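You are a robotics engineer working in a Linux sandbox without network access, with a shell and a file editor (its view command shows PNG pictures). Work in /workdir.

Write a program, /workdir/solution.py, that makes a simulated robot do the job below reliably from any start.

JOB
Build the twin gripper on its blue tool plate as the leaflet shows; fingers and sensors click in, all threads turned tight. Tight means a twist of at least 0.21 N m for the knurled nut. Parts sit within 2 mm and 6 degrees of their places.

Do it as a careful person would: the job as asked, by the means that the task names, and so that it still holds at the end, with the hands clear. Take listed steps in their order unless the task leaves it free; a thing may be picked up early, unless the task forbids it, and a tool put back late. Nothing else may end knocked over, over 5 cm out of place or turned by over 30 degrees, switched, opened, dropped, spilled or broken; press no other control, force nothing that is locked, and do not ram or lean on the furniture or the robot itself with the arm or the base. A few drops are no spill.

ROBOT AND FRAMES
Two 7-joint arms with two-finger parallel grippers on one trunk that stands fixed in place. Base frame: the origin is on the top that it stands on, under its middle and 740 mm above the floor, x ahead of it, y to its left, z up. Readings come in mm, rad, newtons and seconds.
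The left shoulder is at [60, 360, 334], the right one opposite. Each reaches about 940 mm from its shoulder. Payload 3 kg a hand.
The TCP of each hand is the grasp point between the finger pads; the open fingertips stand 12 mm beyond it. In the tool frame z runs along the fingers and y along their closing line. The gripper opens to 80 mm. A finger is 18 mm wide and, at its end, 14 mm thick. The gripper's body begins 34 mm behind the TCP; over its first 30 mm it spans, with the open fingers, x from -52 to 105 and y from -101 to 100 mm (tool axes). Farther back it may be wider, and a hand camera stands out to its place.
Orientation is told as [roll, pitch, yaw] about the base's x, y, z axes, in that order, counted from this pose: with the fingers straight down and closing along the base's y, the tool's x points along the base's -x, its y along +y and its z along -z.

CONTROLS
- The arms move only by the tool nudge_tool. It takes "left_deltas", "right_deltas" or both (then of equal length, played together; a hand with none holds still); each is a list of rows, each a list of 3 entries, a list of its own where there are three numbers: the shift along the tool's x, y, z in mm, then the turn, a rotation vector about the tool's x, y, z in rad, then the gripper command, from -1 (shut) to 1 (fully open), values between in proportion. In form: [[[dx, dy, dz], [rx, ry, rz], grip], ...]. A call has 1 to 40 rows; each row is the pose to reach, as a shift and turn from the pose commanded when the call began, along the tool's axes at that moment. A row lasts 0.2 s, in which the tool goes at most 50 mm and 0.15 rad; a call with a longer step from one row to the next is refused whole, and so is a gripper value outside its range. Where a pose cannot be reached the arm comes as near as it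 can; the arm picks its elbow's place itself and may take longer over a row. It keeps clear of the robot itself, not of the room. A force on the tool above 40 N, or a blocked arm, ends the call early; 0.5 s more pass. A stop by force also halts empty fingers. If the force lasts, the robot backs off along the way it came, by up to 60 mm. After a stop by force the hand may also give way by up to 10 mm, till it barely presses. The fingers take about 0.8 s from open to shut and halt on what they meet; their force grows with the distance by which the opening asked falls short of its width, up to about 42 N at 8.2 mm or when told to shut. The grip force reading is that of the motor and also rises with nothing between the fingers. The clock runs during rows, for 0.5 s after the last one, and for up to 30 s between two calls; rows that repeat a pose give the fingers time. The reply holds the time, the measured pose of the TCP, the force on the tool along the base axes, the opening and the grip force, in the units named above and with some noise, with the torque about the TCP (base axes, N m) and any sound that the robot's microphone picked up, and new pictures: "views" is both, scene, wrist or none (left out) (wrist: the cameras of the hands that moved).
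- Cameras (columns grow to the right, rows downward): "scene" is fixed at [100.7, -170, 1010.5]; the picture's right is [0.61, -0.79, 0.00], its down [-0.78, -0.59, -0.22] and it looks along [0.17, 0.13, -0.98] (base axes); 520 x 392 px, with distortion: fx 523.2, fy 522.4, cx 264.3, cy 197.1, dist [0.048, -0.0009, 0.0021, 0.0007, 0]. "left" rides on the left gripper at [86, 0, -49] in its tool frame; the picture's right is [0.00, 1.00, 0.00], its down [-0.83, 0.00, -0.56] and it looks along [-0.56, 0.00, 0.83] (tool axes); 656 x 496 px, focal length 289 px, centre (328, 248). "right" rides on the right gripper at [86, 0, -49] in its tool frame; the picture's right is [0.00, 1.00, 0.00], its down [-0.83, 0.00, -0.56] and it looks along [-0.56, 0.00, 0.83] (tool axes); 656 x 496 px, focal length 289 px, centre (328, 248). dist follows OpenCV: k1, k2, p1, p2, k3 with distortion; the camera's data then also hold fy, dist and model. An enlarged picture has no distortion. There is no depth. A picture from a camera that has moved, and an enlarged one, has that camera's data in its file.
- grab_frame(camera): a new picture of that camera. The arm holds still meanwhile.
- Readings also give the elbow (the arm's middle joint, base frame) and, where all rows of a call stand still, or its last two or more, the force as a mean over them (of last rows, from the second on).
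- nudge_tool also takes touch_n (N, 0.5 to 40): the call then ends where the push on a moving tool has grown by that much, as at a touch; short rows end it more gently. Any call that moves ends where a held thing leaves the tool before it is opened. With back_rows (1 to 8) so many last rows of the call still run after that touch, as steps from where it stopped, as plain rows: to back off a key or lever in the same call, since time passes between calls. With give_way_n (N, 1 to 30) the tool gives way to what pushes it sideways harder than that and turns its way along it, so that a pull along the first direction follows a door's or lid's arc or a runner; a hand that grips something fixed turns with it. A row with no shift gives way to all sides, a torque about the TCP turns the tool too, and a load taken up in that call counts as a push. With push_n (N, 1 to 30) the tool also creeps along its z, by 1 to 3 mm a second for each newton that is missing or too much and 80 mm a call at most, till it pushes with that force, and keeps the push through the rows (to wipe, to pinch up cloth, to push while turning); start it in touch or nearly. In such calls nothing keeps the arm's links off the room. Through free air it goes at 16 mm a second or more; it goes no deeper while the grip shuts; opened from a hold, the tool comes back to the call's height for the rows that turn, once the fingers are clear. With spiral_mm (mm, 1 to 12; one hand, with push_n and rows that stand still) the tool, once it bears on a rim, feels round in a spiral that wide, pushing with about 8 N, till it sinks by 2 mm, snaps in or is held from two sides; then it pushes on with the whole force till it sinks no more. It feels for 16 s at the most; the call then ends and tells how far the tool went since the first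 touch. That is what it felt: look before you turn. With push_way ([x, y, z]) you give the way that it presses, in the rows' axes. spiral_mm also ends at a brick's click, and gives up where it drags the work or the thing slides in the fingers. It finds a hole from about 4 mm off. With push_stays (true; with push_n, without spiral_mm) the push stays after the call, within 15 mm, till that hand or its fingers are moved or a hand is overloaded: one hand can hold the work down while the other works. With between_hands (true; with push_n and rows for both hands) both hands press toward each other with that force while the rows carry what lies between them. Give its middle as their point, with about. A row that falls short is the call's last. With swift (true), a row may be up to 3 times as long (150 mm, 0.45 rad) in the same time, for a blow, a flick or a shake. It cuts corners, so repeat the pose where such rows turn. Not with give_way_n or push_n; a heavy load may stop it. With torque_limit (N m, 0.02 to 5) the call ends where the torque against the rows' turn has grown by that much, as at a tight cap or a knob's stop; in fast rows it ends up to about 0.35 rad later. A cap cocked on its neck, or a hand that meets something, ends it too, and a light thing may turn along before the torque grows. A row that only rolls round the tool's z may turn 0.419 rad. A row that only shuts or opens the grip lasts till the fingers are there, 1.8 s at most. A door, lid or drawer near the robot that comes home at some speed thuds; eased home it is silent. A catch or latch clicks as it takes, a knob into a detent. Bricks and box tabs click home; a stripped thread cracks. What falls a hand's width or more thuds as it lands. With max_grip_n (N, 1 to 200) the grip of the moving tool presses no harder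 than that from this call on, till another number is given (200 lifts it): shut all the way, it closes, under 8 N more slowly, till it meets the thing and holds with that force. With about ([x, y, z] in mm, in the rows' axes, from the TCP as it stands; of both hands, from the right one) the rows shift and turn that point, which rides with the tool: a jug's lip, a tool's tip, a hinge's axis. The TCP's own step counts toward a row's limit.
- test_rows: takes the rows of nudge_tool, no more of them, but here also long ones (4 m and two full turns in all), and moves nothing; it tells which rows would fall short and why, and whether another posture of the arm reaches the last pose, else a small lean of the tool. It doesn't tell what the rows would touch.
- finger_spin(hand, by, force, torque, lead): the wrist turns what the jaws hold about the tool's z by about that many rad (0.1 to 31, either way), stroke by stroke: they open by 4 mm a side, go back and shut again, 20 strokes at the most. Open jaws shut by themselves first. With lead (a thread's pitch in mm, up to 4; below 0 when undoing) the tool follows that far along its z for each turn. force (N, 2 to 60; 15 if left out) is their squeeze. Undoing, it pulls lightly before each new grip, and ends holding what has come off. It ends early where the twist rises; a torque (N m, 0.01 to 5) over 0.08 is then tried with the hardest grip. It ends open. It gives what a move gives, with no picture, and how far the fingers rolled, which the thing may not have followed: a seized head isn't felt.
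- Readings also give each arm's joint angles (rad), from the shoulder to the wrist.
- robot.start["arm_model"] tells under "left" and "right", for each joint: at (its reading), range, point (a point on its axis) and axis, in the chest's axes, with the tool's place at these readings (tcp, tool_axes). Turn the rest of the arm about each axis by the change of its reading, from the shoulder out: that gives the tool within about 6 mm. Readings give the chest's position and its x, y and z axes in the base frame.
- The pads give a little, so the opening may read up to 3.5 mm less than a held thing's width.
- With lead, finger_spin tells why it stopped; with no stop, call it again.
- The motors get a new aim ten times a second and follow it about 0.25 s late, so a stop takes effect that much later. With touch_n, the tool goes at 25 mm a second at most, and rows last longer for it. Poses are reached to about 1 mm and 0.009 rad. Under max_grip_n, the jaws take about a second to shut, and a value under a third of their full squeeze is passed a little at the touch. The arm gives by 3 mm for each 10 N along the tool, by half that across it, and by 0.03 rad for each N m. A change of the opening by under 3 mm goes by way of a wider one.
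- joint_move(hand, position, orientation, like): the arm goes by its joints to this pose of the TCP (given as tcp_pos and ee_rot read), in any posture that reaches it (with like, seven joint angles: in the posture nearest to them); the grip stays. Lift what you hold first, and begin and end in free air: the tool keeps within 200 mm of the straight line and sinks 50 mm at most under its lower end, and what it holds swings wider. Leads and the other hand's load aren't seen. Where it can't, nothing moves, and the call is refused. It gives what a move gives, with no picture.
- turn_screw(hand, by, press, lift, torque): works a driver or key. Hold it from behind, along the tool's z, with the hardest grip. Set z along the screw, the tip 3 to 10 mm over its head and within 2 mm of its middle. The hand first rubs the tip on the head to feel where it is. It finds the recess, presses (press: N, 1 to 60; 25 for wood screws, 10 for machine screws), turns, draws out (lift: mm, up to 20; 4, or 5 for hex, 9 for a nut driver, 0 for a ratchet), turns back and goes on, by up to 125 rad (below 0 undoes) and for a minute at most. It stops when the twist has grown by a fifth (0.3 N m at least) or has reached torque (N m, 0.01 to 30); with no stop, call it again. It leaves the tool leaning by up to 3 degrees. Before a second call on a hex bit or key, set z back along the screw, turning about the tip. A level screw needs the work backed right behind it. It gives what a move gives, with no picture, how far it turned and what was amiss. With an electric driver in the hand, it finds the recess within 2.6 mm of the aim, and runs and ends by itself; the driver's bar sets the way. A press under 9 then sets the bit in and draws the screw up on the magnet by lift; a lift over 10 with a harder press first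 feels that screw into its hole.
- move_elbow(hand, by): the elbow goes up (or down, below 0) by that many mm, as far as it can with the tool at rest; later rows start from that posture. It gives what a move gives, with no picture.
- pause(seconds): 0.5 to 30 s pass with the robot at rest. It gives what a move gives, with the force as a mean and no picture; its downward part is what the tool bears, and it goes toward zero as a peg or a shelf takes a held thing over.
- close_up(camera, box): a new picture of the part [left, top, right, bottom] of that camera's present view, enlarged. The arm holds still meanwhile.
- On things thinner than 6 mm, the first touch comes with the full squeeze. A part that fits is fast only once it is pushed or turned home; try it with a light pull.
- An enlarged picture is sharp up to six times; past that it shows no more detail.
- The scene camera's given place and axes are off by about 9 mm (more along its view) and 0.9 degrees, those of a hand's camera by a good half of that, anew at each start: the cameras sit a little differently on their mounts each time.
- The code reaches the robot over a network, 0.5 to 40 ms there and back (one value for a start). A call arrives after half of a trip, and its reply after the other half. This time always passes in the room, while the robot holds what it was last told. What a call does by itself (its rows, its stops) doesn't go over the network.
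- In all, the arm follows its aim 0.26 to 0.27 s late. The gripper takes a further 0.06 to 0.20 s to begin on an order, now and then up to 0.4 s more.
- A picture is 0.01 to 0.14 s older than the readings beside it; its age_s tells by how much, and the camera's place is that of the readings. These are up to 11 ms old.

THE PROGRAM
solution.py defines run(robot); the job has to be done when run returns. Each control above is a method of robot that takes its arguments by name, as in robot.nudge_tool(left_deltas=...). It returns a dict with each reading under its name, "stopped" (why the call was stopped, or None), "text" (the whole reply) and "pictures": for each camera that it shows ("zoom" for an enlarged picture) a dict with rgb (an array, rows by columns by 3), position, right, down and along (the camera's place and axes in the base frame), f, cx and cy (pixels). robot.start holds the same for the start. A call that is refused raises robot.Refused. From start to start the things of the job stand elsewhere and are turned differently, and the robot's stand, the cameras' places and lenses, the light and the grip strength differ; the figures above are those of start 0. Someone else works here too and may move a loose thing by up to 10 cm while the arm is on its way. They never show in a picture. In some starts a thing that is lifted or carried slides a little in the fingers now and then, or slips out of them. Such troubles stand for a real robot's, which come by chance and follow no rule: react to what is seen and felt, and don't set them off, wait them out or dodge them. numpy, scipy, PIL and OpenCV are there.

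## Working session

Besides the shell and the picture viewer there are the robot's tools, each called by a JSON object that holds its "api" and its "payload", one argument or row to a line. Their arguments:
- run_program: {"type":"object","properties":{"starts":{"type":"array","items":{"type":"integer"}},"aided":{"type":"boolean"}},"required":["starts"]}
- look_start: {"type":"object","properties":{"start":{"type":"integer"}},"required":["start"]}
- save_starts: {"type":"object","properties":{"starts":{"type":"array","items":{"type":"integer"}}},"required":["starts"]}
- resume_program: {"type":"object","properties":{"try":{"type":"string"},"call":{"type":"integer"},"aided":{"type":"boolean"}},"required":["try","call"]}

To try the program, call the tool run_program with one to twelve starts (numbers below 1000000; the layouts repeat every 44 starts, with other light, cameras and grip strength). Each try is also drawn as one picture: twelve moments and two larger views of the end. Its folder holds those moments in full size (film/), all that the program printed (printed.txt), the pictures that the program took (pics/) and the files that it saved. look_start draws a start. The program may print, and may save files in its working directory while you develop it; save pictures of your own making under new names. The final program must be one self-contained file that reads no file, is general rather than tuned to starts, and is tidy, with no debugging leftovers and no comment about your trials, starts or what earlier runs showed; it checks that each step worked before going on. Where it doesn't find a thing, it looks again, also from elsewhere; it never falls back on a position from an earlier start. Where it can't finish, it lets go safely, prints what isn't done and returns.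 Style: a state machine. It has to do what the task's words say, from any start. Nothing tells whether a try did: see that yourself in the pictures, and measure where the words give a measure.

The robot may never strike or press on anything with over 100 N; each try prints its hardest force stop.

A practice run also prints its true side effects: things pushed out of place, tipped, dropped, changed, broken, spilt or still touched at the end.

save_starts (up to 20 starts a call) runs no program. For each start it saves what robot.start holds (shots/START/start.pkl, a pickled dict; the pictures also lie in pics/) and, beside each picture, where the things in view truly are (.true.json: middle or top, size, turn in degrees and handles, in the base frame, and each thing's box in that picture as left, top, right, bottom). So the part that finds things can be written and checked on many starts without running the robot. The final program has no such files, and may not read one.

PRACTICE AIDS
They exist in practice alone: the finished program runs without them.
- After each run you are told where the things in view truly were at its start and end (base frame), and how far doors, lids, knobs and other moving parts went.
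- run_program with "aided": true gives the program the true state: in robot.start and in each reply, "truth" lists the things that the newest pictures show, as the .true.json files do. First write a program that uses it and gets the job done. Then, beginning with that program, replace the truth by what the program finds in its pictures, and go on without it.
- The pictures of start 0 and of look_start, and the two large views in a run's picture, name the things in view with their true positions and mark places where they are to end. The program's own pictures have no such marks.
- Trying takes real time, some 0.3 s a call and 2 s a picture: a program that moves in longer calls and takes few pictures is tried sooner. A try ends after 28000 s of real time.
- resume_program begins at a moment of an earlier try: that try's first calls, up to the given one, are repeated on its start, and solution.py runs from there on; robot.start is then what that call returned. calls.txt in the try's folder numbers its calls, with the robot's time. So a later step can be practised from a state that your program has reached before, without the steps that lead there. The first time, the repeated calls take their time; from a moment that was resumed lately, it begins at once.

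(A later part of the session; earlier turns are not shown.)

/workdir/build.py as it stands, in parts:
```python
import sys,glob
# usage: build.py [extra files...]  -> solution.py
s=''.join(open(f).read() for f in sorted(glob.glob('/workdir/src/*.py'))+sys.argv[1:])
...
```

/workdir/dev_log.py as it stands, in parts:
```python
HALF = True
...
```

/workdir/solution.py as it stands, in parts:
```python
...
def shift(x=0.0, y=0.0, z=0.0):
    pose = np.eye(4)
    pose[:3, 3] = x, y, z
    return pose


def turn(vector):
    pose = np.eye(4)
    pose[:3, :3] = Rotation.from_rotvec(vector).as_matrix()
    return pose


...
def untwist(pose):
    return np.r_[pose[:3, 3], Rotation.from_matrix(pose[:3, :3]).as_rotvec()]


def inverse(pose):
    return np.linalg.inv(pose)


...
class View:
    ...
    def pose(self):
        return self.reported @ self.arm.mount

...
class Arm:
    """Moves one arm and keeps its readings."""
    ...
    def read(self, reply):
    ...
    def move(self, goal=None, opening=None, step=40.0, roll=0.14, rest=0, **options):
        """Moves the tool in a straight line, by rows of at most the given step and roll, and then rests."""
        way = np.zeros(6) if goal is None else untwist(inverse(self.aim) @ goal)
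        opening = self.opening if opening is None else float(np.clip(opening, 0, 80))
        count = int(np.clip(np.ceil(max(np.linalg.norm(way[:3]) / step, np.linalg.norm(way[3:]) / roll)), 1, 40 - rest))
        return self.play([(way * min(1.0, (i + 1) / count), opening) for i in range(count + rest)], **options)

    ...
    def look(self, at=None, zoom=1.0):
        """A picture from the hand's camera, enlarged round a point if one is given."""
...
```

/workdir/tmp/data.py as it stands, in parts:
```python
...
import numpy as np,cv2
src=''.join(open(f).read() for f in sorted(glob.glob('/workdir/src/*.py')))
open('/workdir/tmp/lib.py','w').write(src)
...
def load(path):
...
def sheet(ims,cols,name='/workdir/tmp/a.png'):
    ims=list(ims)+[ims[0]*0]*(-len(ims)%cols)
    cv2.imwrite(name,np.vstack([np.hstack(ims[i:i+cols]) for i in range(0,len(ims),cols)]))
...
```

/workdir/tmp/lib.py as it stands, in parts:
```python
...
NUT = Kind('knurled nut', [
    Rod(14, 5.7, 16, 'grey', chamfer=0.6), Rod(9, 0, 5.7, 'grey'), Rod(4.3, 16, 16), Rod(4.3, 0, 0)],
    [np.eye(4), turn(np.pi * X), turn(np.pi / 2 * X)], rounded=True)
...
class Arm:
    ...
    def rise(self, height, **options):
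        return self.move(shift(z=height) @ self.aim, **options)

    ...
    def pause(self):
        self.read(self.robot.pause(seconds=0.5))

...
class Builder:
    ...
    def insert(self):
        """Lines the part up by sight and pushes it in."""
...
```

View /workdir/tmp/a.png

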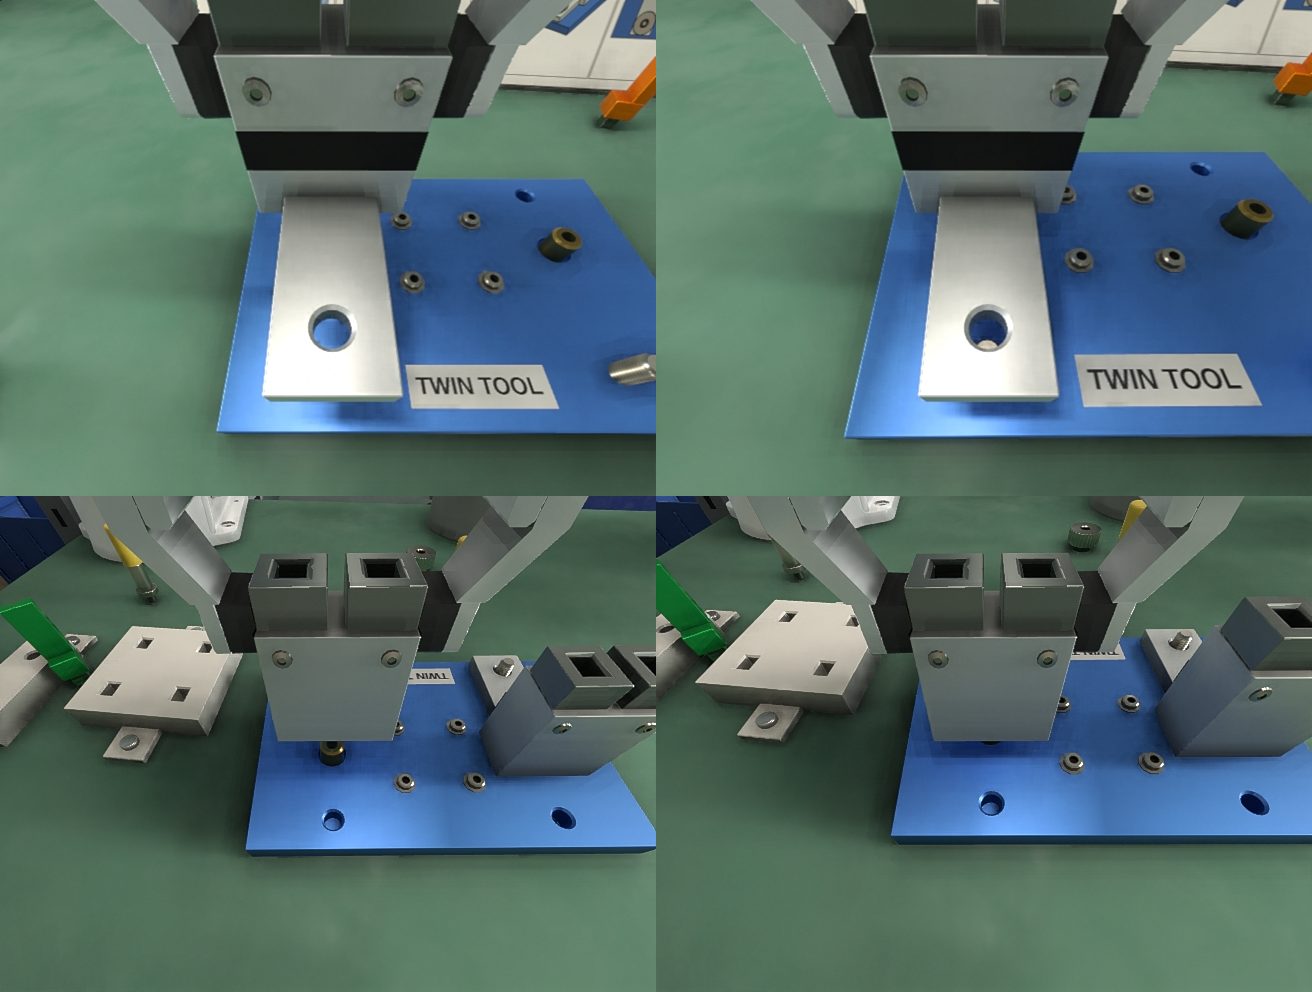

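```bash
cd /workdir && python - <<'E'
import sys; sys.path.insert(0,'tmp')
from data import *
ims=[]
for run,ns in (('016_start8',(120,124,627)),('016_start6',(137,)),('016_start0',(132,164))):
    arms,views,T=load(run)
    ims+=[cv2.resize(min(views,key=lambda v:abs(v.n-n)).rgb[::-1,::-1,::-1],None,fx=0.7,fy=0.7,interpolation=cv2.INTER_AREA) for n in ns]
sheet(ims,3)
L=pickle.load(open('runs/016_start8/log.pkl','rb'))
for n in range(612,668):
    name,kw,r,tag=L[n]
    if isinstance(r,dict) and name in('grab_frame','close_up'):
        print(n,tag,[(t['name'][-5:],t['centre'],t['yaw']) for t in r.get('truth') or [] if 'plate' in t['name']],end=' | ')
E
```

```text
613 release [('plate', [324.0, -49.0, 14.0], -100.0)] | 620 approach [('plate', [324.0, -49.0, 14.0], -100.0)] | 627 insert [('plate', [360.0, -48.0, 14.0], -109.0)] | 631 find [('plate', [360.0, -48.0, 14.0], -109.0)] | 633 find [('plate', [360.0, -48.0, 14.0], -109.0)] | 635 find [('plate', [360.0, -48.0, 14.0], -109.0)] | 637 find [('plate', [360.0, -48.0, 14.0], -109.0)] | 639 find [('plate', [360.0, -48.0, 14.0], -109.0)] | 641 find [('plate', [360.0, -48.0, 14.0], -109.0)] | 643 find [('plate', [360.0, -48.0, 14.0], -109.0)] | 645 find [('plate', [360.0, -48.0, 14.0], -109.0)] | 647 find [('plate', [360.0, -48.0, 14.0], -109.0)] | 649 find [('plate', [360.0, -48.0, 14.0], -109.0)] | 651 find [('plate', [360.0, -48.0, 14.0], -109.0)] | 653 find [('plate', [360.0, -48.0, 14.0], -109.0)] | 655 find [('plate', [360.0, -48.0, 14.0], -109.0)] | 657 find [('plate', [360.0, -48.0, 14.0], -109.0)] | 659 find [('plate', [360.0, -48.0, 14.0], -109.0)] | 661 find [('plate', [360.0, -48.0, 14.0], -109.0)] | 663 find [('plate', [360.0, -48.0, 14.0], -109.0)] | 665 find [('plate', [360.0, -48.0, 14.0], -109.0)] | 
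```

View /workdir/tmp/a.png

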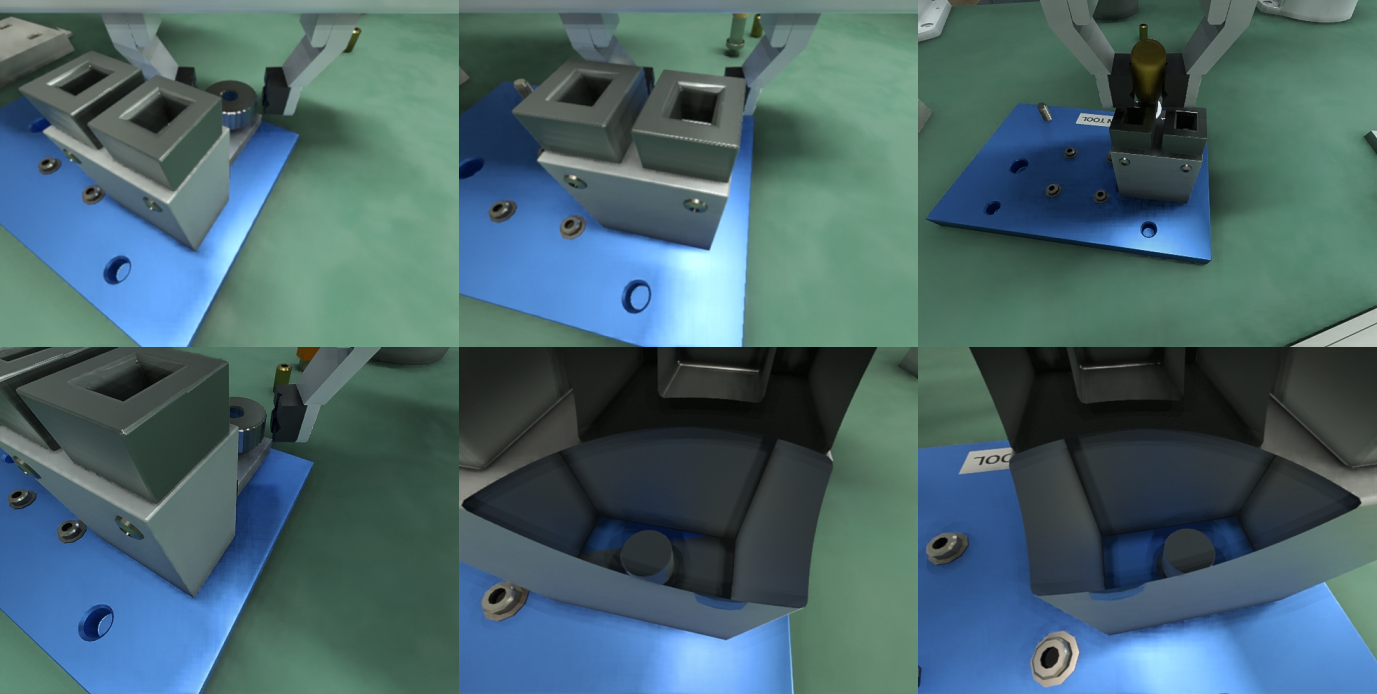

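```bash
cd /workdir && sed -n 119,128p runs/016_start8/calls.txt | cut -c1-160; cat > exp_nut.py <<'E'


import pickle, time
np.set_printoptions(suppress=True, precision=2, linewidth=200)
START = pickle.loads(bytes.fromhex('__START__'))
class Wrap:
    def __init__(s, r): s.r = r; s.start = {**START, **{k: v for k, v in r.start.items() if k in START}}; s.Refused = r.Refused; s.last = r.start
    def __getattr__(s, n):
        def call(**k): s.last = getattr(s.r, n)(**k); return s.last
        return call
def setup(robot):
    robot = Wrap(robot)
    L, R = Arm(robot, 'left'), Arm(robot, 'right'); L.other, R.other = R, L
    return robot, L, R
def yaws(robot, arm):
    arm.look()
    T = robot.last.get('truth') or []
    p = [t for t in T if 'plate' in t['name']]
    n = [t for t in T if 'nut' in t['name'] and t['foot_top_z'][0] > 15]
    return f"plate {[(t['centre'][:2], t['yaw']) for t in p]} nut {[(t['yaw'], t['foot_top_z'][0]) for t in n]}"
def st(arm): return f'z{arm.pose[2,3]:.1f} F{arm.force.round(1)} Mz{arm.moment[2]:.2f} w{arm.width:.1f} sq{arm.squeeze:.0f} {(arm.stopped or "")[8:50]}'
E
cat > exp_run.py <<'E'
def run(robot):
    robot, L, R = setup(robot)
    a = R
    a.move(opening=35); print(yaws(robot, a), st(a))
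    a.move(a.aim @ turn(-0.3 * Z))
    a.move(shift(z=40 - a.pose[2, 3]) @ a.aim); home = a.aim
    for roll, n in ((0.05, 0.3),):
        a.move(opening=0, max_grip_n=200); print(st(a))
        M = []
        for i in range(8):
            a.move(a.aim @ turn(0.1 * Z), roll=0.05, rest=2); M.append(a.moment[2])
        print(np.array(M), st(a))
        a.move(opening=35); a.move(home); print(yaws(robot, a))
    a.move(opening=0)
    a.move(a.aim @ turn(0.8 * Z), roll=0.05, torque_limit=0.2); print(st(a), untwist(inverse(home) @ a.pose)[5])
    a.move(opening=35); a.move(home); print(yaws(robot, a))
    r = robot.finger_spin(hand='right', by=0.5, torque=0.25); a.read(r); print(r['text'].split('chest axes')[-1][60:]); print(yaws(robot, a))
E
cat > mkexp.py <<'E'
import sys,pickle,glob
st=pickle.load(open(f'runs/{sys.argv[1]}/scene.pkl','rb'))['start']; st.pop('truth',None)
src=''.join(open(f).read() for f in sorted(glob.glob('src/*.py')))
open('solution.py','w').write(src+open('exp_nut.py').read().replace('__START__',pickle.dumps(st).hex())+open(sys.argv[2]).read())
E
python mkexp.py 016_start8 exp_run.py
```

```text
119 273.5 s nudge_tool
120 273.5 s grab_frame
121 274.4 s nudge_tool
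122 282.5 s nudge_tool
123 283.5 s nudge_tool
124 283.5 s grab_frame
125 284.8 s nudge_tool
126 285.7 s nudge_tool
127 287.2 s nudge_tool
128 288.8 s nudge_tool
```

{"api": "resume_program", "payload": {
  "try": "016_start8",
  "call": 123,
  "aided": true
}}

```text
start 8: the program ran to its end; ended at 303 s after 23 calls; force stops 0; side effects: none; picture: runs/017_start8/film.png
truly, at the start (base frame, mm): tool plate middle [336.0, -67.0, 14.0], turned -92.0 degrees; centring bush middle [132.0, 36.0, 10.0], turned -13.0 degrees; gripper body middle [412.0, 203.0, 29.0], turned -105.0 degrees; centring bush middle [284.0, 209.0, 10.0], turned 57.0 degrees; gripper body middle [307.0, 112.0, 29.0], turned -143.0 degrees; knurled nut middle [305.0, 341.0, 8.0], turned 171.0 degrees; vee finger middle [438.0, -341.0, 27.0], turned -36.0 degrees; flat finger middle [395.0, -218.0, 27.0], turned 32.0 degrees; sleeve sensor middle [177.0, 14.0, 29.0], turned 175.0 degrees; knurled nut middle [440.0, -183.0, 8.0], turned -113.0 degrees; vee finger middle [447.0, -234.0, 27.0], turned 86.0 degrees; flat finger middle [430.0, -281.0, 27.0], turned 91.0 degrees; leaflet middle [599.0, -90.0, 133.0], turned -84.0 degrees
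truly, at the end (base frame, mm): tool plate middle [336.0, -65.0, 14.0], turned -93.0 degrees; centring bush middle [132.0, 36.0, 10.0], turned -13.0 degrees; gripper body middle [412.0, 203.0, 29.0], turned -105.0 degrees; gripper body middle [324.0, -12.0, 41.0], turned -93.0 degrees; knurled nut middle [305.0, 341.0, 8.0], turned 171.0 degrees; flat finger middle [395.0, -218.0, 27.0], turned 32.0 degrees; sleeve sensor middle [177.0, 14.0, 29.0], turned 175.0 degrees; knurled nut middle [297.0, -10.0, 28.0], turned -40.0 degrees; vee finger middle [447.0, -234.0, 27.0], turned 86.0 degrees; flat finger middle [430.0, -281.0, 27.0], turned 91.0 degrees; leaflet middle [599.0, -90.0, 133.0], turned -84.0 degrees; aluminium sleeve middle [293.0, 385.0, 39.0], turned 90.0 degrees; copper sleeve middle [337.0, 385.0, 39.0], turned 90.0 degrees; guide bridge middle [440.0, 630.0, 19.0], turned -90.0 degrees; copper sleeve middle [293.0, 425.0, 39.0], turned 90.0 degrees; aluminium sleeve middle [337.0, 425.0, 39.0], turned 90.0 degrees
plate [([336.0, -65.0], -93.0)] nut [(-24.0, 20.0)] z38.2 F[ 0.5  0.4 -0.3] Mz0.01 w34.8 sq0 
z40.3 F[ 0.6 -0.1  0. ] Mz-0.02 w27.5 sq20 
[-0.01 -0.01  0.07  0.21  0.18  0.17  0.04  0.05] z40.2 F[ 0.4  0.  -0.3] Mz0.05 w27.3 sq20 
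plate [([336.0, -65.0], -93.0)] nut [(-40.0, 20.0)]
z40.6 F[0.9 1.  0.1] Mz0.01 w27.0 sq20 in row 2 (right hand): the torque grew by  0.008776988444946893
plate [([336.0, -65.0], -93.0)] nut [(-40.0, 20.0)]
s rolled: 0.506
strokes: 1
plate [([336.0, -65.0], -93.0)] nut [(-40.0, 20.0)]
```

```bash
cd /workdir; cat > exp_run.py <<'E'
def run(robot):
    robot, L, R = setup(robot)
    a = R
    a.move(opening=35); print(yaws(robot, a))
    a.move(a.aim @ turn(-0.3 * Z))
    a.move(shift(z=40 - a.pose[2, 3]) @ a.aim); home = a.aim
    def ang(): return round(57.3 * untwist(inverse(home) @ a.pose)[5], 1)
    a.move(opening=0, max_grip_n=200)
    M = []
    for i in range(22):
        a.move(a.aim @ turn(0.04 * Z)); m = [a.moment[2]]
        if i % 4 == 3:
            for k in range(2): a.pause(); m.append(a.moment[2])
        M.append('/'.join(f'{100*x:.0f}' for x in m) + f'w{10*a.width-260:.0f}')
    print(*M)
    a.move(opening=35); a.move(home); print(yaws(robot, a))
    for roll in (0.02, 0.1, 0.4):
        a.move(opening=0)
        a.move(a.aim @ turn(0.8 * Z), roll=roll); s = st(a)
        a.move(opening=35); a.move(home); print(roll, s, yaws(robot, a))
    r = robot.finger_spin(hand='right', by=1.5, torque=0.3, lead=1.25); a.read(r); print(r['text'].split('chest axes')[-1].split('\n')[1:], ang()); print(yaws(robot, a))
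    a.move(home); a.move(opening=0)
    for i in range(5):
        a.rise(-2, step=1, rest=1); print(st(a))
E
python mkexp.py 016_start8 exp_run.py
```

```text
(no output)
```

{"api": "resume_program", "payload": {
  "try": "016_start8",
  "call": 123,
  "aided": true
}}

```text
start 8: the program ran to its end; ended at 354 s after 64 calls; force stops 1, the hardest at 40 N; side effects: tg nut1 is still touched; picture: runs/018_start8/film.png
truly, at the start (base frame, mm): tool plate middle [336.0, -67.0, 14.0], turned -92.0 degrees; centring bush middle [132.0, 36.0, 10.0], turned -13.0 degrees; gripper body middle [412.0, 203.0, 29.0], turned -105.0 degrees; centring bush middle [284.0, 209.0, 10.0], turned 57.0 degrees; gripper body middle [307.0, 112.0, 29.0], turned -143.0 degrees; knurled nut middle [305.0, 341.0, 8.0], turned 171.0 degrees; vee finger middle [438.0, -341.0, 27.0], turned -36.0 degrees; flat finger middle [395.0, -218.0, 27.0], turned 32.0 degrees; sleeve sensor middle [177.0, 14.0, 29.0], turned 175.0 degrees; knurled nut middle [440.0, -183.0, 8.0], turned -113.0 degrees; vee finger middle [447.0, -234.0, 27.0], turned 86.0 degrees; flat finger middle [430.0, -281.0, 27.0], turned 91.0 degrees; leaflet middle [599.0, -90.0, 133.0], turned -84.0 degrees
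truly, at the end (base frame, mm): tool plate middle [336.0, -68.0, 14.0], turned -97.0 degrees; centring bush middle [132.0, 36.0, 10.0], turned -13.0 degrees; gripper body middle [412.0, 203.0, 29.0], turned -105.0 degrees; gripper body middle [328.0, -14.0, 41.0], turned -97.0 degrees; knurled nut middle [305.0, 341.0, 8.0], turned 171.0 degrees; flat finger middle [395.0, -218.0, 27.0], turned 32.0 degrees; sleeve sensor middle [177.0, 14.0, 29.0], turned 175.0 degrees; knurled nut middle [301.0, -11.0, 28.0], turned -46.0 degrees; vee finger middle [447.0, -234.0, 27.0], turned 86.0 degrees; flat finger middle [430.0, -281.0, 27.0], turned 91.0 degrees; leaflet middle [599.0, -90.0, 133.0], turned -84.0 degrees; aluminium sleeve middle [293.0, 385.0, 39.0], turned 90.0 degrees; copper sleeve middle [337.0, 385.0, 39.0], turned 90.0 degrees; guide bridge middle [440.0, 630.0, 19.0], turned -90.0 degrees; copper sleeve middle [293.0, 425.0, 39.0], turned 90.0 degrees; aluminium sleeve middle [337.0, 425.0, 39.0], turned 90.0 degrees
plate [([336.0, -65.0], -93.0)] nut [(-24.0, 20.0)]
5w14 -2w8 -1w7 5/4/1w7 3w7 11w7 10w7 14/8/5w7 21w7 22w7 21w7 18/15/3w6 22w9 19w13 14w13 16/14/6w13 17w14 13w14 12w14 10/7/-1w13 5w15 7w14
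plate [([334.0, -66.0], -95.0)] nut [(-42.0, 20.0)]
0.02 z40.2 F[ 0.3 -0.5  0.8] Mz0.07 w27.5 sq20  plate [([334.0, -66.0], -95.0)] nut [(-43.0, 20.0)]
0.1 z40.0 F[-1.9 -1.2  0.7] Mz0.01 w27.3 sq20  plate [([334.0, -67.0], -95.0)] nut [(-43.0, 20.0)]
0.4 z40.0 F[-0.4 -0.5  0. ] Mz-0.11 w27.5 sq19  plate [([334.0, -67.0], -96.0)] nut [(-45.0, 20.0)]
['fingers rolled: 1.501', 'strokes: 2'] 86.0
plate [([336.0, -67.0], -97.0)] nut [(-46.0, 20.0)]
z39.7 F[-1.  -1.4  7.1] Mz0.06 w26.8 sq20 
z39.7 F[-1.6 -2.2 14. ] Mz-0.03 w26.8 sq20 
z37.7 F[-1.2  0.2  0.2] Mz-0.09 w26.8 sq20 in row 3 (right hand): the force on the to
z37.7 F[-1.5 -1.3  6.7] Mz0.11 w26.8 sq20 
z37.7 F[-2.8 -2.3 13.1] Mz0.02 w26.8 sq20
```

```bash
cd /workdir && cat > exp_run.py <<'E'
def run(robot):
    robot, L, R = setup(robot)
    a = R
    a.move(opening=35)
    a.move(a.aim @ turn(-0.3 * Z))
    a.move(shift(z=40 - a.pose[2, 3]) @ a.aim); home = a.aim
    def ang(): return round(57.3 * untwist(inverse(home) @ a.pose)[5], 1)
    def stroke(name, **k):
        a.move(a.aim @ turn(0.8 * Z), roll=0.025, **k); s = f'{name} {ang()} {st(a)[:60]}'
        a.move(opening=35); a.move(home); print(s, yaws(robot, a))
    for lim in (0.15, 0.2, 0.25, 0.3):
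        a.move(opening=0, max_grip_n=200)
        stroke(f'lim{lim}', torque_limit=lim)
    for lim in (0.25, 0.3):
        a.move(opening=0); a.move(push_n=12, rest=3)
        stroke(f'push lim{lim}', torque_limit=lim, push_n=12)
    for w, lim in ((14, 0.3), (14, 0.38), (19, 0.38)):
        a.move(shift(z=11) @ home); a.move(opening=w); a.move(push_n=30, rest=8)
        a.move(a.aim @ turn(0.8 * Z), roll=0.025, push_n=30, torque_limit=lim); s = f'top w{w} lim{lim} {ang()} {st(a)[:60]}'
        a.rise(15); a.move(opening=35); a.move(home); print(s, yaws(robot, a))
E
python mkexp.py 016_start8 exp_run.py
```

```text
(no output)
```

{"api": "resume_program", "payload": {
  "try": "016_start8",
  "call": 123,
  "aided": true
}}

```text
start 8: the program ran to its end; ended at 374 s after 59 calls; force stops 4, the hardest at 40 N; side effects: none; picture: runs/019_start8/film.png
truly, at the start (base frame, mm): tool plate middle [336.0, -67.0, 14.0], turned -92.0 degrees; centring bush middle [132.0, 36.0, 10.0], turned -13.0 degrees; gripper body middle [412.0, 203.0, 29.0], turned -105.0 degrees; centring bush middle [284.0, 209.0, 10.0], turned 57.0 degrees; gripper body middle [307.0, 112.0, 29.0], turned -143.0 degrees; knurled nut middle [305.0, 341.0, 8.0], turned 171.0 degrees; vee finger middle [438.0, -341.0, 27.0], turned -36.0 degrees; flat finger middle [395.0, -218.0, 27.0], turned 32.0 degrees; sleeve sensor middle [177.0, 14.0, 29.0], turned 175.0 degrees; knurled nut middle [440.0, -183.0, 8.0], turned -113.0 degrees; vee finger middle [447.0, -234.0, 27.0], turned 86.0 degrees; flat finger middle [430.0, -281.0, 27.0], turned 91.0 degrees; leaflet middle [599.0, -90.0, 133.0], turned -84.0 degrees
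truly, at the end (base frame, mm): tool plate middle [334.0, -63.0, 14.0], turned -95.0 degrees; centring bush middle [132.0, 36.0, 10.0], turned -13.0 degrees; gripper body middle [412.0, 203.0, 29.0], turned -105.0 degrees; gripper body middle [323.0, -10.0, 41.0], turned -95.0 degrees; knurled nut middle [305.0, 341.0, 8.0], turned 171.0 degrees; flat finger middle [395.0, -218.0, 27.0], turned 32.0 degrees; sleeve sensor middle [177.0, 14.0, 29.0], turned 175.0 degrees; knurled nut middle [296.0, -8.0, 28.0], turned -46.0 degrees; vee finger middle [447.0, -234.0, 27.0], turned 86.0 degrees; flat finger middle [430.0, -281.0, 27.0], turned 91.0 degrees; leaflet middle [599.0, -90.0, 133.0], turned -84.0 degrees; aluminium sleeve middle [293.0, 385.0, 39.0], turned 90.0 degrees; copper sleeve middle [337.0, 385.0, 39.0], turned 90.0 degrees; guide bridge middle [440.0, 630.0, 19.0], turned -90.0 degrees; copper sleeve middle [293.0, 425.0, 39.0], turned 90.0 degrees; aluminium sleeve middle [337.0, 425.0, 39.0], turned 90.0 degrees
lim0.15 14.2 z40.4 F[ 0.4 -0.5  0. ] Mz-0.13 w26.9 sq20 in row 11 (right  plate [([336.0, -65.0], -93.0)] nut [(-30.0, 20.0)]
lim0.2 18.7 z40.2 F[ 1.3 -0.6 -1.1] Mz-0.05 w26.9 sq19 in row 15 (right  plate [([336.0, -65.0], -93.0)] nut [(-34.0, 20.0)]
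lim0.25 21.7 z40.0 F[ 0.2 -1.1  0.2] Mz-0.07 w26.7 sq20 in row 16 (right  plate [([336.0, -65.0], -93.0)] nut [(-36.0, 20.0)]
lim0.3 26.9 z39.7 F[0.9 0.6 0.7] Mz-0.01 w26.7 sq20 in row 20 (right han plate [([335.0, -65.0], -94.0)] nut [(-40.0, 20.0)]
push lim0.25 25.8 z36.8 F[-0.7 -0.2  0.1] Mz-0.07 w26.9 sq20 in row 20 (right  plate [([335.0, -65.0], -94.0)] nut [(-41.0, 20.0)]
push lim0.3 45.7 z36.0 F[-1.5 -5.5 15.3] Mz0.12 w27.7 sq20  plate [([334.0, -64.0], -94.0)] nut [(-44.0, 20.0)]
top w14 lim0.3 5.8 z48.6 F[ 0.  -0.1  0.5] Mz0.02 w14.5 sq0 in row 5 (right han plate [([334.0, -64.0], -94.0)] nut [(-44.0, 20.0)]
top w14 lim0.38 16.0 z48.5 F[-0.8 -0.4 -0.5] Mz-0.03 w14.6 sq0 in row 14 (right h plate [([334.0, -64.0], -94.0)] nut [(-45.0, 20.0)]
top w19 lim0.38 44.9 z48.5 F[-0.3 -0.6  2.7] Mz0.02 w19.4 sq0 in row 32 (right ha plate [([334.0, -63.0], -95.0)] nut [(-46.0, 20.0)]
```

```bash
cd /workdir
awk '/flat finger at/{f=1} f' runs/016_start12/log.txt | sed 's/the force on the tool changed.*/touch/; s/the torque grew.*/torque/' | cut -c1-190 | grep -v "not done" | head -70; grep -B3 -A12 "held thing left" runs/016_start12/log.txt | cut -c1-150 | head -30
```

```text
   PLAN left flat finger at [ 136. -232.   26.] lean 23 w8 open 21 m0.50 q[ 1.17  0.44  0.22  2.09  0.52  0.62 -1.83] -> [ 480. -274.] m1.00 stroke 0
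== approach call 210 t=437 real=894
== grip call 213 t=452 real=909
== deliver call 218 t=460 real=923
== set_down call 220 t=466 real=936
      hold [-0.7 -0.   0.3 -0.  -0.1  0. ] s=0.74 true-est [-0.5 -0.1 -1. ] h [53.]
   mv#221  part-place [ 0.7 -0.6  7.5] F [ 0.3 -0.6  0.3] Mz-0.01 w7.5 sq23 
   mv#222 touch2.5 part-place [0.5 0.3 0.8] F [0.5 0.2 0.2] Mz-0.01 w7.5 sq23 row 13 (left): touch
   mv#223  part-place [0.5 0.3 0.7] F [0.6 1.  0. ] Mz0.04 w21.3 sq0 
   mv#224  tool [-27.7  -1.1 -70.4  -0.1  -0.   -0. ] F [-0.8  0.2  0.3] Mz0.03 w21.3 sq0 
   LOST flat finger [ 480. -274.   26.]
== choose call 226 t=474 real=952
== find call 226 t=474 real=952
== choose call 234 t=485 real=971
   PLAN right flat finger at [ 404. -408.   26.] lean 15 w8 open 21 m0.42 q[-0.28 -0.11  0.1   2.84  0.55  0.53 -2.26] -> [402. 270.] m1.00 stroke 0
== approach call 234 t=485 real=976
   !! approach: no free way for the left arm
== recover call 234 t=485 real=977
== choose call 235 t=494 real=984
   PLAN right flat finger at [ 404. -408.   26.] lean 15 w8 open 21 m0.42 q[-0.28 -0.11  0.1   2.84  0.55  0.53 -2.26] -> [402. 270.] m1.00 stroke 0
== approach call 235 t=494 real=989
== grip call 241 t=510 real=1006
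== deliver call 246 t=518 real=1017
== set_down call 249 t=523 real=1028
      hold [-0.3  0.5 -0.5 -0.1 -0.5  0. ] s=0.84 true-est [ 0.9 -0.7 -0.5] h [53.]
   mv#250  part-place [-1.6 -1.1  8.5] F [-0.5 -0.7 -0.5] Mz-0.03 w7.5 sq23 
   mv#251 touch2.5 part-place [-1.1 -0.4  0.6] F [ 0.1 -0.4  0.2] Mz0.00 w7.5 sq23 row 13 (right): touch
   mv#252  part-place [-1.  -0.5  0.6] F [-0.2 -0.9 -0.6] Mz-0.02 w21.5 sq0 
   mv#253  tool [-18.4   1.3 -72.8  -0.2   0.8  -0. ] F [ 0.8  0.8 -0.2] Mz0.00 w21.5 sq0 
   LOST flat finger [402. 270.  26.]
== choose call 255 t=531 real=1042
== find call 255 t=531 real=1042
== choose call 261 t=542 real=1059
== finish call 261 t=542 real=1067
   !! finish: no free way for the right arm
== recover call 261 t=542 real=1068
== choose call 262 t=553 real=1077
== finish call 262 t=553 real=1086
   !! finish: no free way for the right arm
== recover call 262 t=553 real=1087
== choose call 263 t=564 real=1096
== finish call 263 t=564 real=1106
   !! finish: no free way for the right arm
== recover call 263 t=564 real=1107
== choose call 264 t=575 real=1117
== finish call 264 t=575 real=1126
   !! finish: no free way for the right arm
== recover call 264 t=575 real=1126
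== choose call 265 t=586 real=1135
== finish call 265 t=586 real=1144
== approach call 156 t=343 real=719
== grip call 160 t=349 real=729
== deliver call 165 t=357 real=739
   !! deliver: stopped (left hand): the held thing left the tool; the commanded pose is now the measured one
== recover call 167 t=362 real=747
== choose call 169 t=364 real=749
== find call 169 t=364 real=749
== choose call 175 t=372 real=763
   PLAN left sleeve sensor at [ 249. -169.   29.] lean 0 w14 open 27 m1.00 q[ 1.23  0.36  0.    2.18 -0.    0.6  -0.87] -> the sleeve sensor on the le
== approach call 175 t=372 real=765
== grip call 178 t=378 real=771
== deliver call 183 t=386 real=780
== insert call 185 t=391 real=790
      hold [ 0.5 -0.1  0.   0.  -0.1  0. ] s=0.62 true-est [ 0.2  0.  -0.3] h [58.]
      plate d [-0.8 -0.4] 0.2 r=0.93
   mv#186  part-place [-0.1  0.3 16.1] F [-0.9 -0.5 -0.4] Mz0.00 w13.5 sq23 
```

```bash
cd /workdir && python - <<'E'
import sys; sys.path.insert(0,'tmp')
from data import *
ims=[]
arms,views,T=load('016_start12')
for n in (220,225,249,254):
    v=min(views,key=lambda v:abs(v.n-n)); ims.append(v.rgb[::-1,::-1,::-1][:330,130:530])
    print(v.n,[(t['name'],t['centre'],t['yaw'],t['tilt'],t['foot_top_z']) for t in v.truth if 'flat' in t['name']], v.tool[:3,3], v.tool[:3,2])
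sheet(ims,4)
L=pickle.load(open('runs/016_start12/log.pkl','rb'))
for n in (165,166,167,168,170): print(n,L[n][0],L[n][2].get('left_tcp_pos'),L[n][2].get('left_grip_width'),L[n][2]['text'].split('chest axes')[-1][50:300], [(t['centre'],t['tilt']) for t in L[n][2].get('truth') or [] if 'sensor' in t['name']])
for n in range(226,235): print(n,L[n][0],L[n][2].get('left_tcp_pos'),L[n][2].get('left_joint angles'))
for n in range(255,262): print(n,L[n][0],L[n][2].get('right_tcp_pos'),L[n][2].get('right_joint angles'))
E
```

```text
220 [('flat finger', [404.0, -407.0, 27.0], 2.0, 0, [0.0, 53.0]), ('flat finger', [481.0, -274.0, 101.0], 90.0, 1, [75.0, 128.0])] [ 477.58 -277.87  124.18] [ 0.38  0.   -0.92]
225 [('flat finger', [404.0, -407.0, 27.0], 2.0, 0, [0.0, 53.0]), ('flat finger', [479.0, -307.0, 8.0], 90.0, 90, [0.0, 16.0])] [ 476.05 -278.61  123.78] [ 0.39  0.   -0.92]
249 [('flat finger', [402.0, 270.0, 103.0], 0.0, 0, [77.0, 130.0]), ('flat finger', [479.0, -307.0, 8.0], 90.0, 90, [0.0, 16.0])] [397.57 268.43 124.81] [ 0.    0.26 -0.97]
254 [('flat finger', [371.0, 269.0, 8.0], -180.0, 90, [0.0, 16.0]), ('flat finger', [479.0, -307.0, 8.0], 90.0, 90, [0.0, 16.0])] [396.79 267.47 123.59] [-0.    0.25 -0.97]
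165 joint_move [227.8, -187.8, 170.0] 13.4 0]] [([227.0, -189.0, 152.0], 3), ([405.0, -367.0, 29.0], 0)]
166 joint_move [305.7, -92.1, 89.7] 0.1 0]]
heard: thud
stopped (left hand): the held thing left the tool; the commanded pose is now the measured one [([249.0, -170.0, 29.0], 0), ([405.0, -367.0, 29.0], 0)]
167 pause [305.6, -92.2, 89.6] 0.1 0]] [([249.0, -170.0, 29.0], 0), ([405.0, -367.0, 29.0], 0)]
168 nudge_tool [305.7, -93.0, 129.3] 0.1 0]] [([249.0, -170.0, 29.0], 0), ([405.0, -367.0, 29.0], 0)]
170 close_up None None  [([249.0, -170.0, 29.0], 0), ([405.0, -367.0, 29.0], 0)]
226 joint_move [349.9, -274.4, 172.6] [1.26, 0.588, -0.089, 1.681, -0.262, 0.794, 1.363]
227 close_up None None
228 joint_move [490.0, -273.8, 215.4] [1.061, 0.712, -0.045, 1.381, -0.342, 0.895, -1.923]
229 close_up None None
230 joint_move [489.7, -273.9, 249.4] [1.056, 0.675, -0.035, 1.353, -0.335, 0.96, -1.941]
231 joint_move [480.4, -201.0, 249.7] [0.932, 0.569, 0.003, 1.463, -0.03, 1.147, -0.621]
232 joint_move [479.9, -200.9, 203.2] [0.927, 0.616, 0.009, 1.508, -0.037, 1.054, -0.618]
233 close_up None None
234 pause [479.9, -200.8, 203.1] [0.927, 0.616, 0.009, 1.508, -0.037, 1.054, -0.618]
255 joint_move [401.8, 196.7, 202.5] [1.004, 0.469, 0.024, 1.747, -0.044, 0.96, -0.522]
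256 close_up None None
257 joint_move [396.8, 278.6, 215.9] [1.36, 0.613, -0.405, 1.588, 0.689, 0.916, 1.676]
258 close_up None None
259 joint_move [412.6, 269.7, 215.6] [1.136, 0.578, -0.024, 1.597, -0.396, 0.85, -1.784]
260 close_up None None
261 pause [412.3, 269.7, 215.5] [1.136, 0.578, -0.024, 1.597, -0.396, 0.85, -1.784]
```

View /workdir/tmp/a.png

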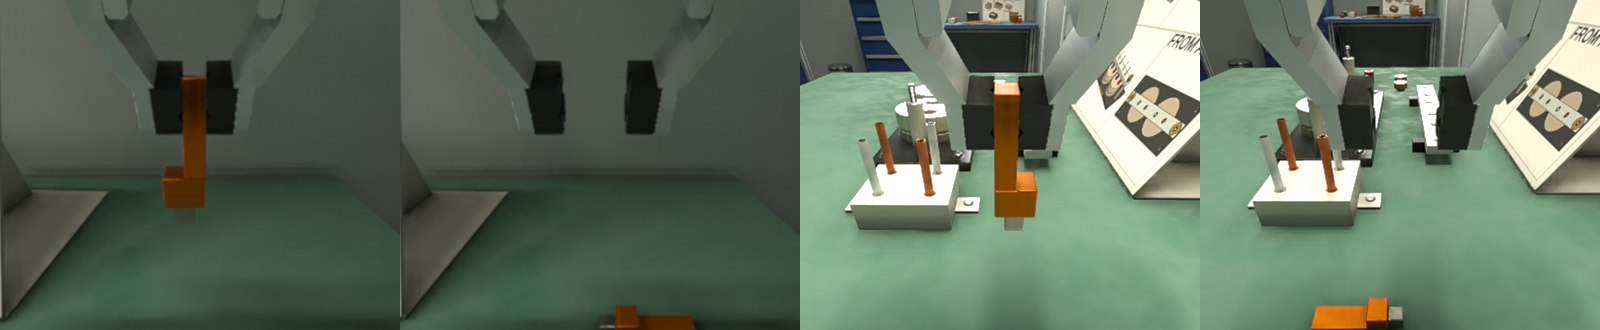

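```bash
cd /workdir && ls && wc -l src/*.py
```

```text
build.py
dev_log.py
dev_record.py
exp_nut.py
exp_run.py
mkexp.py
pics
runs
shots
solution.py
src
start0
tmp
   77 src/a_head.py
  224 src/b_shapes.py
  180 src/c_vision.py
  181 src/d_space.py
  223 src/e_arm.py
  113 src/f_search.py
  197 src/g_scene.py
  238 src/h_plan.py
  383 src/i_build.py
 1816 total
```

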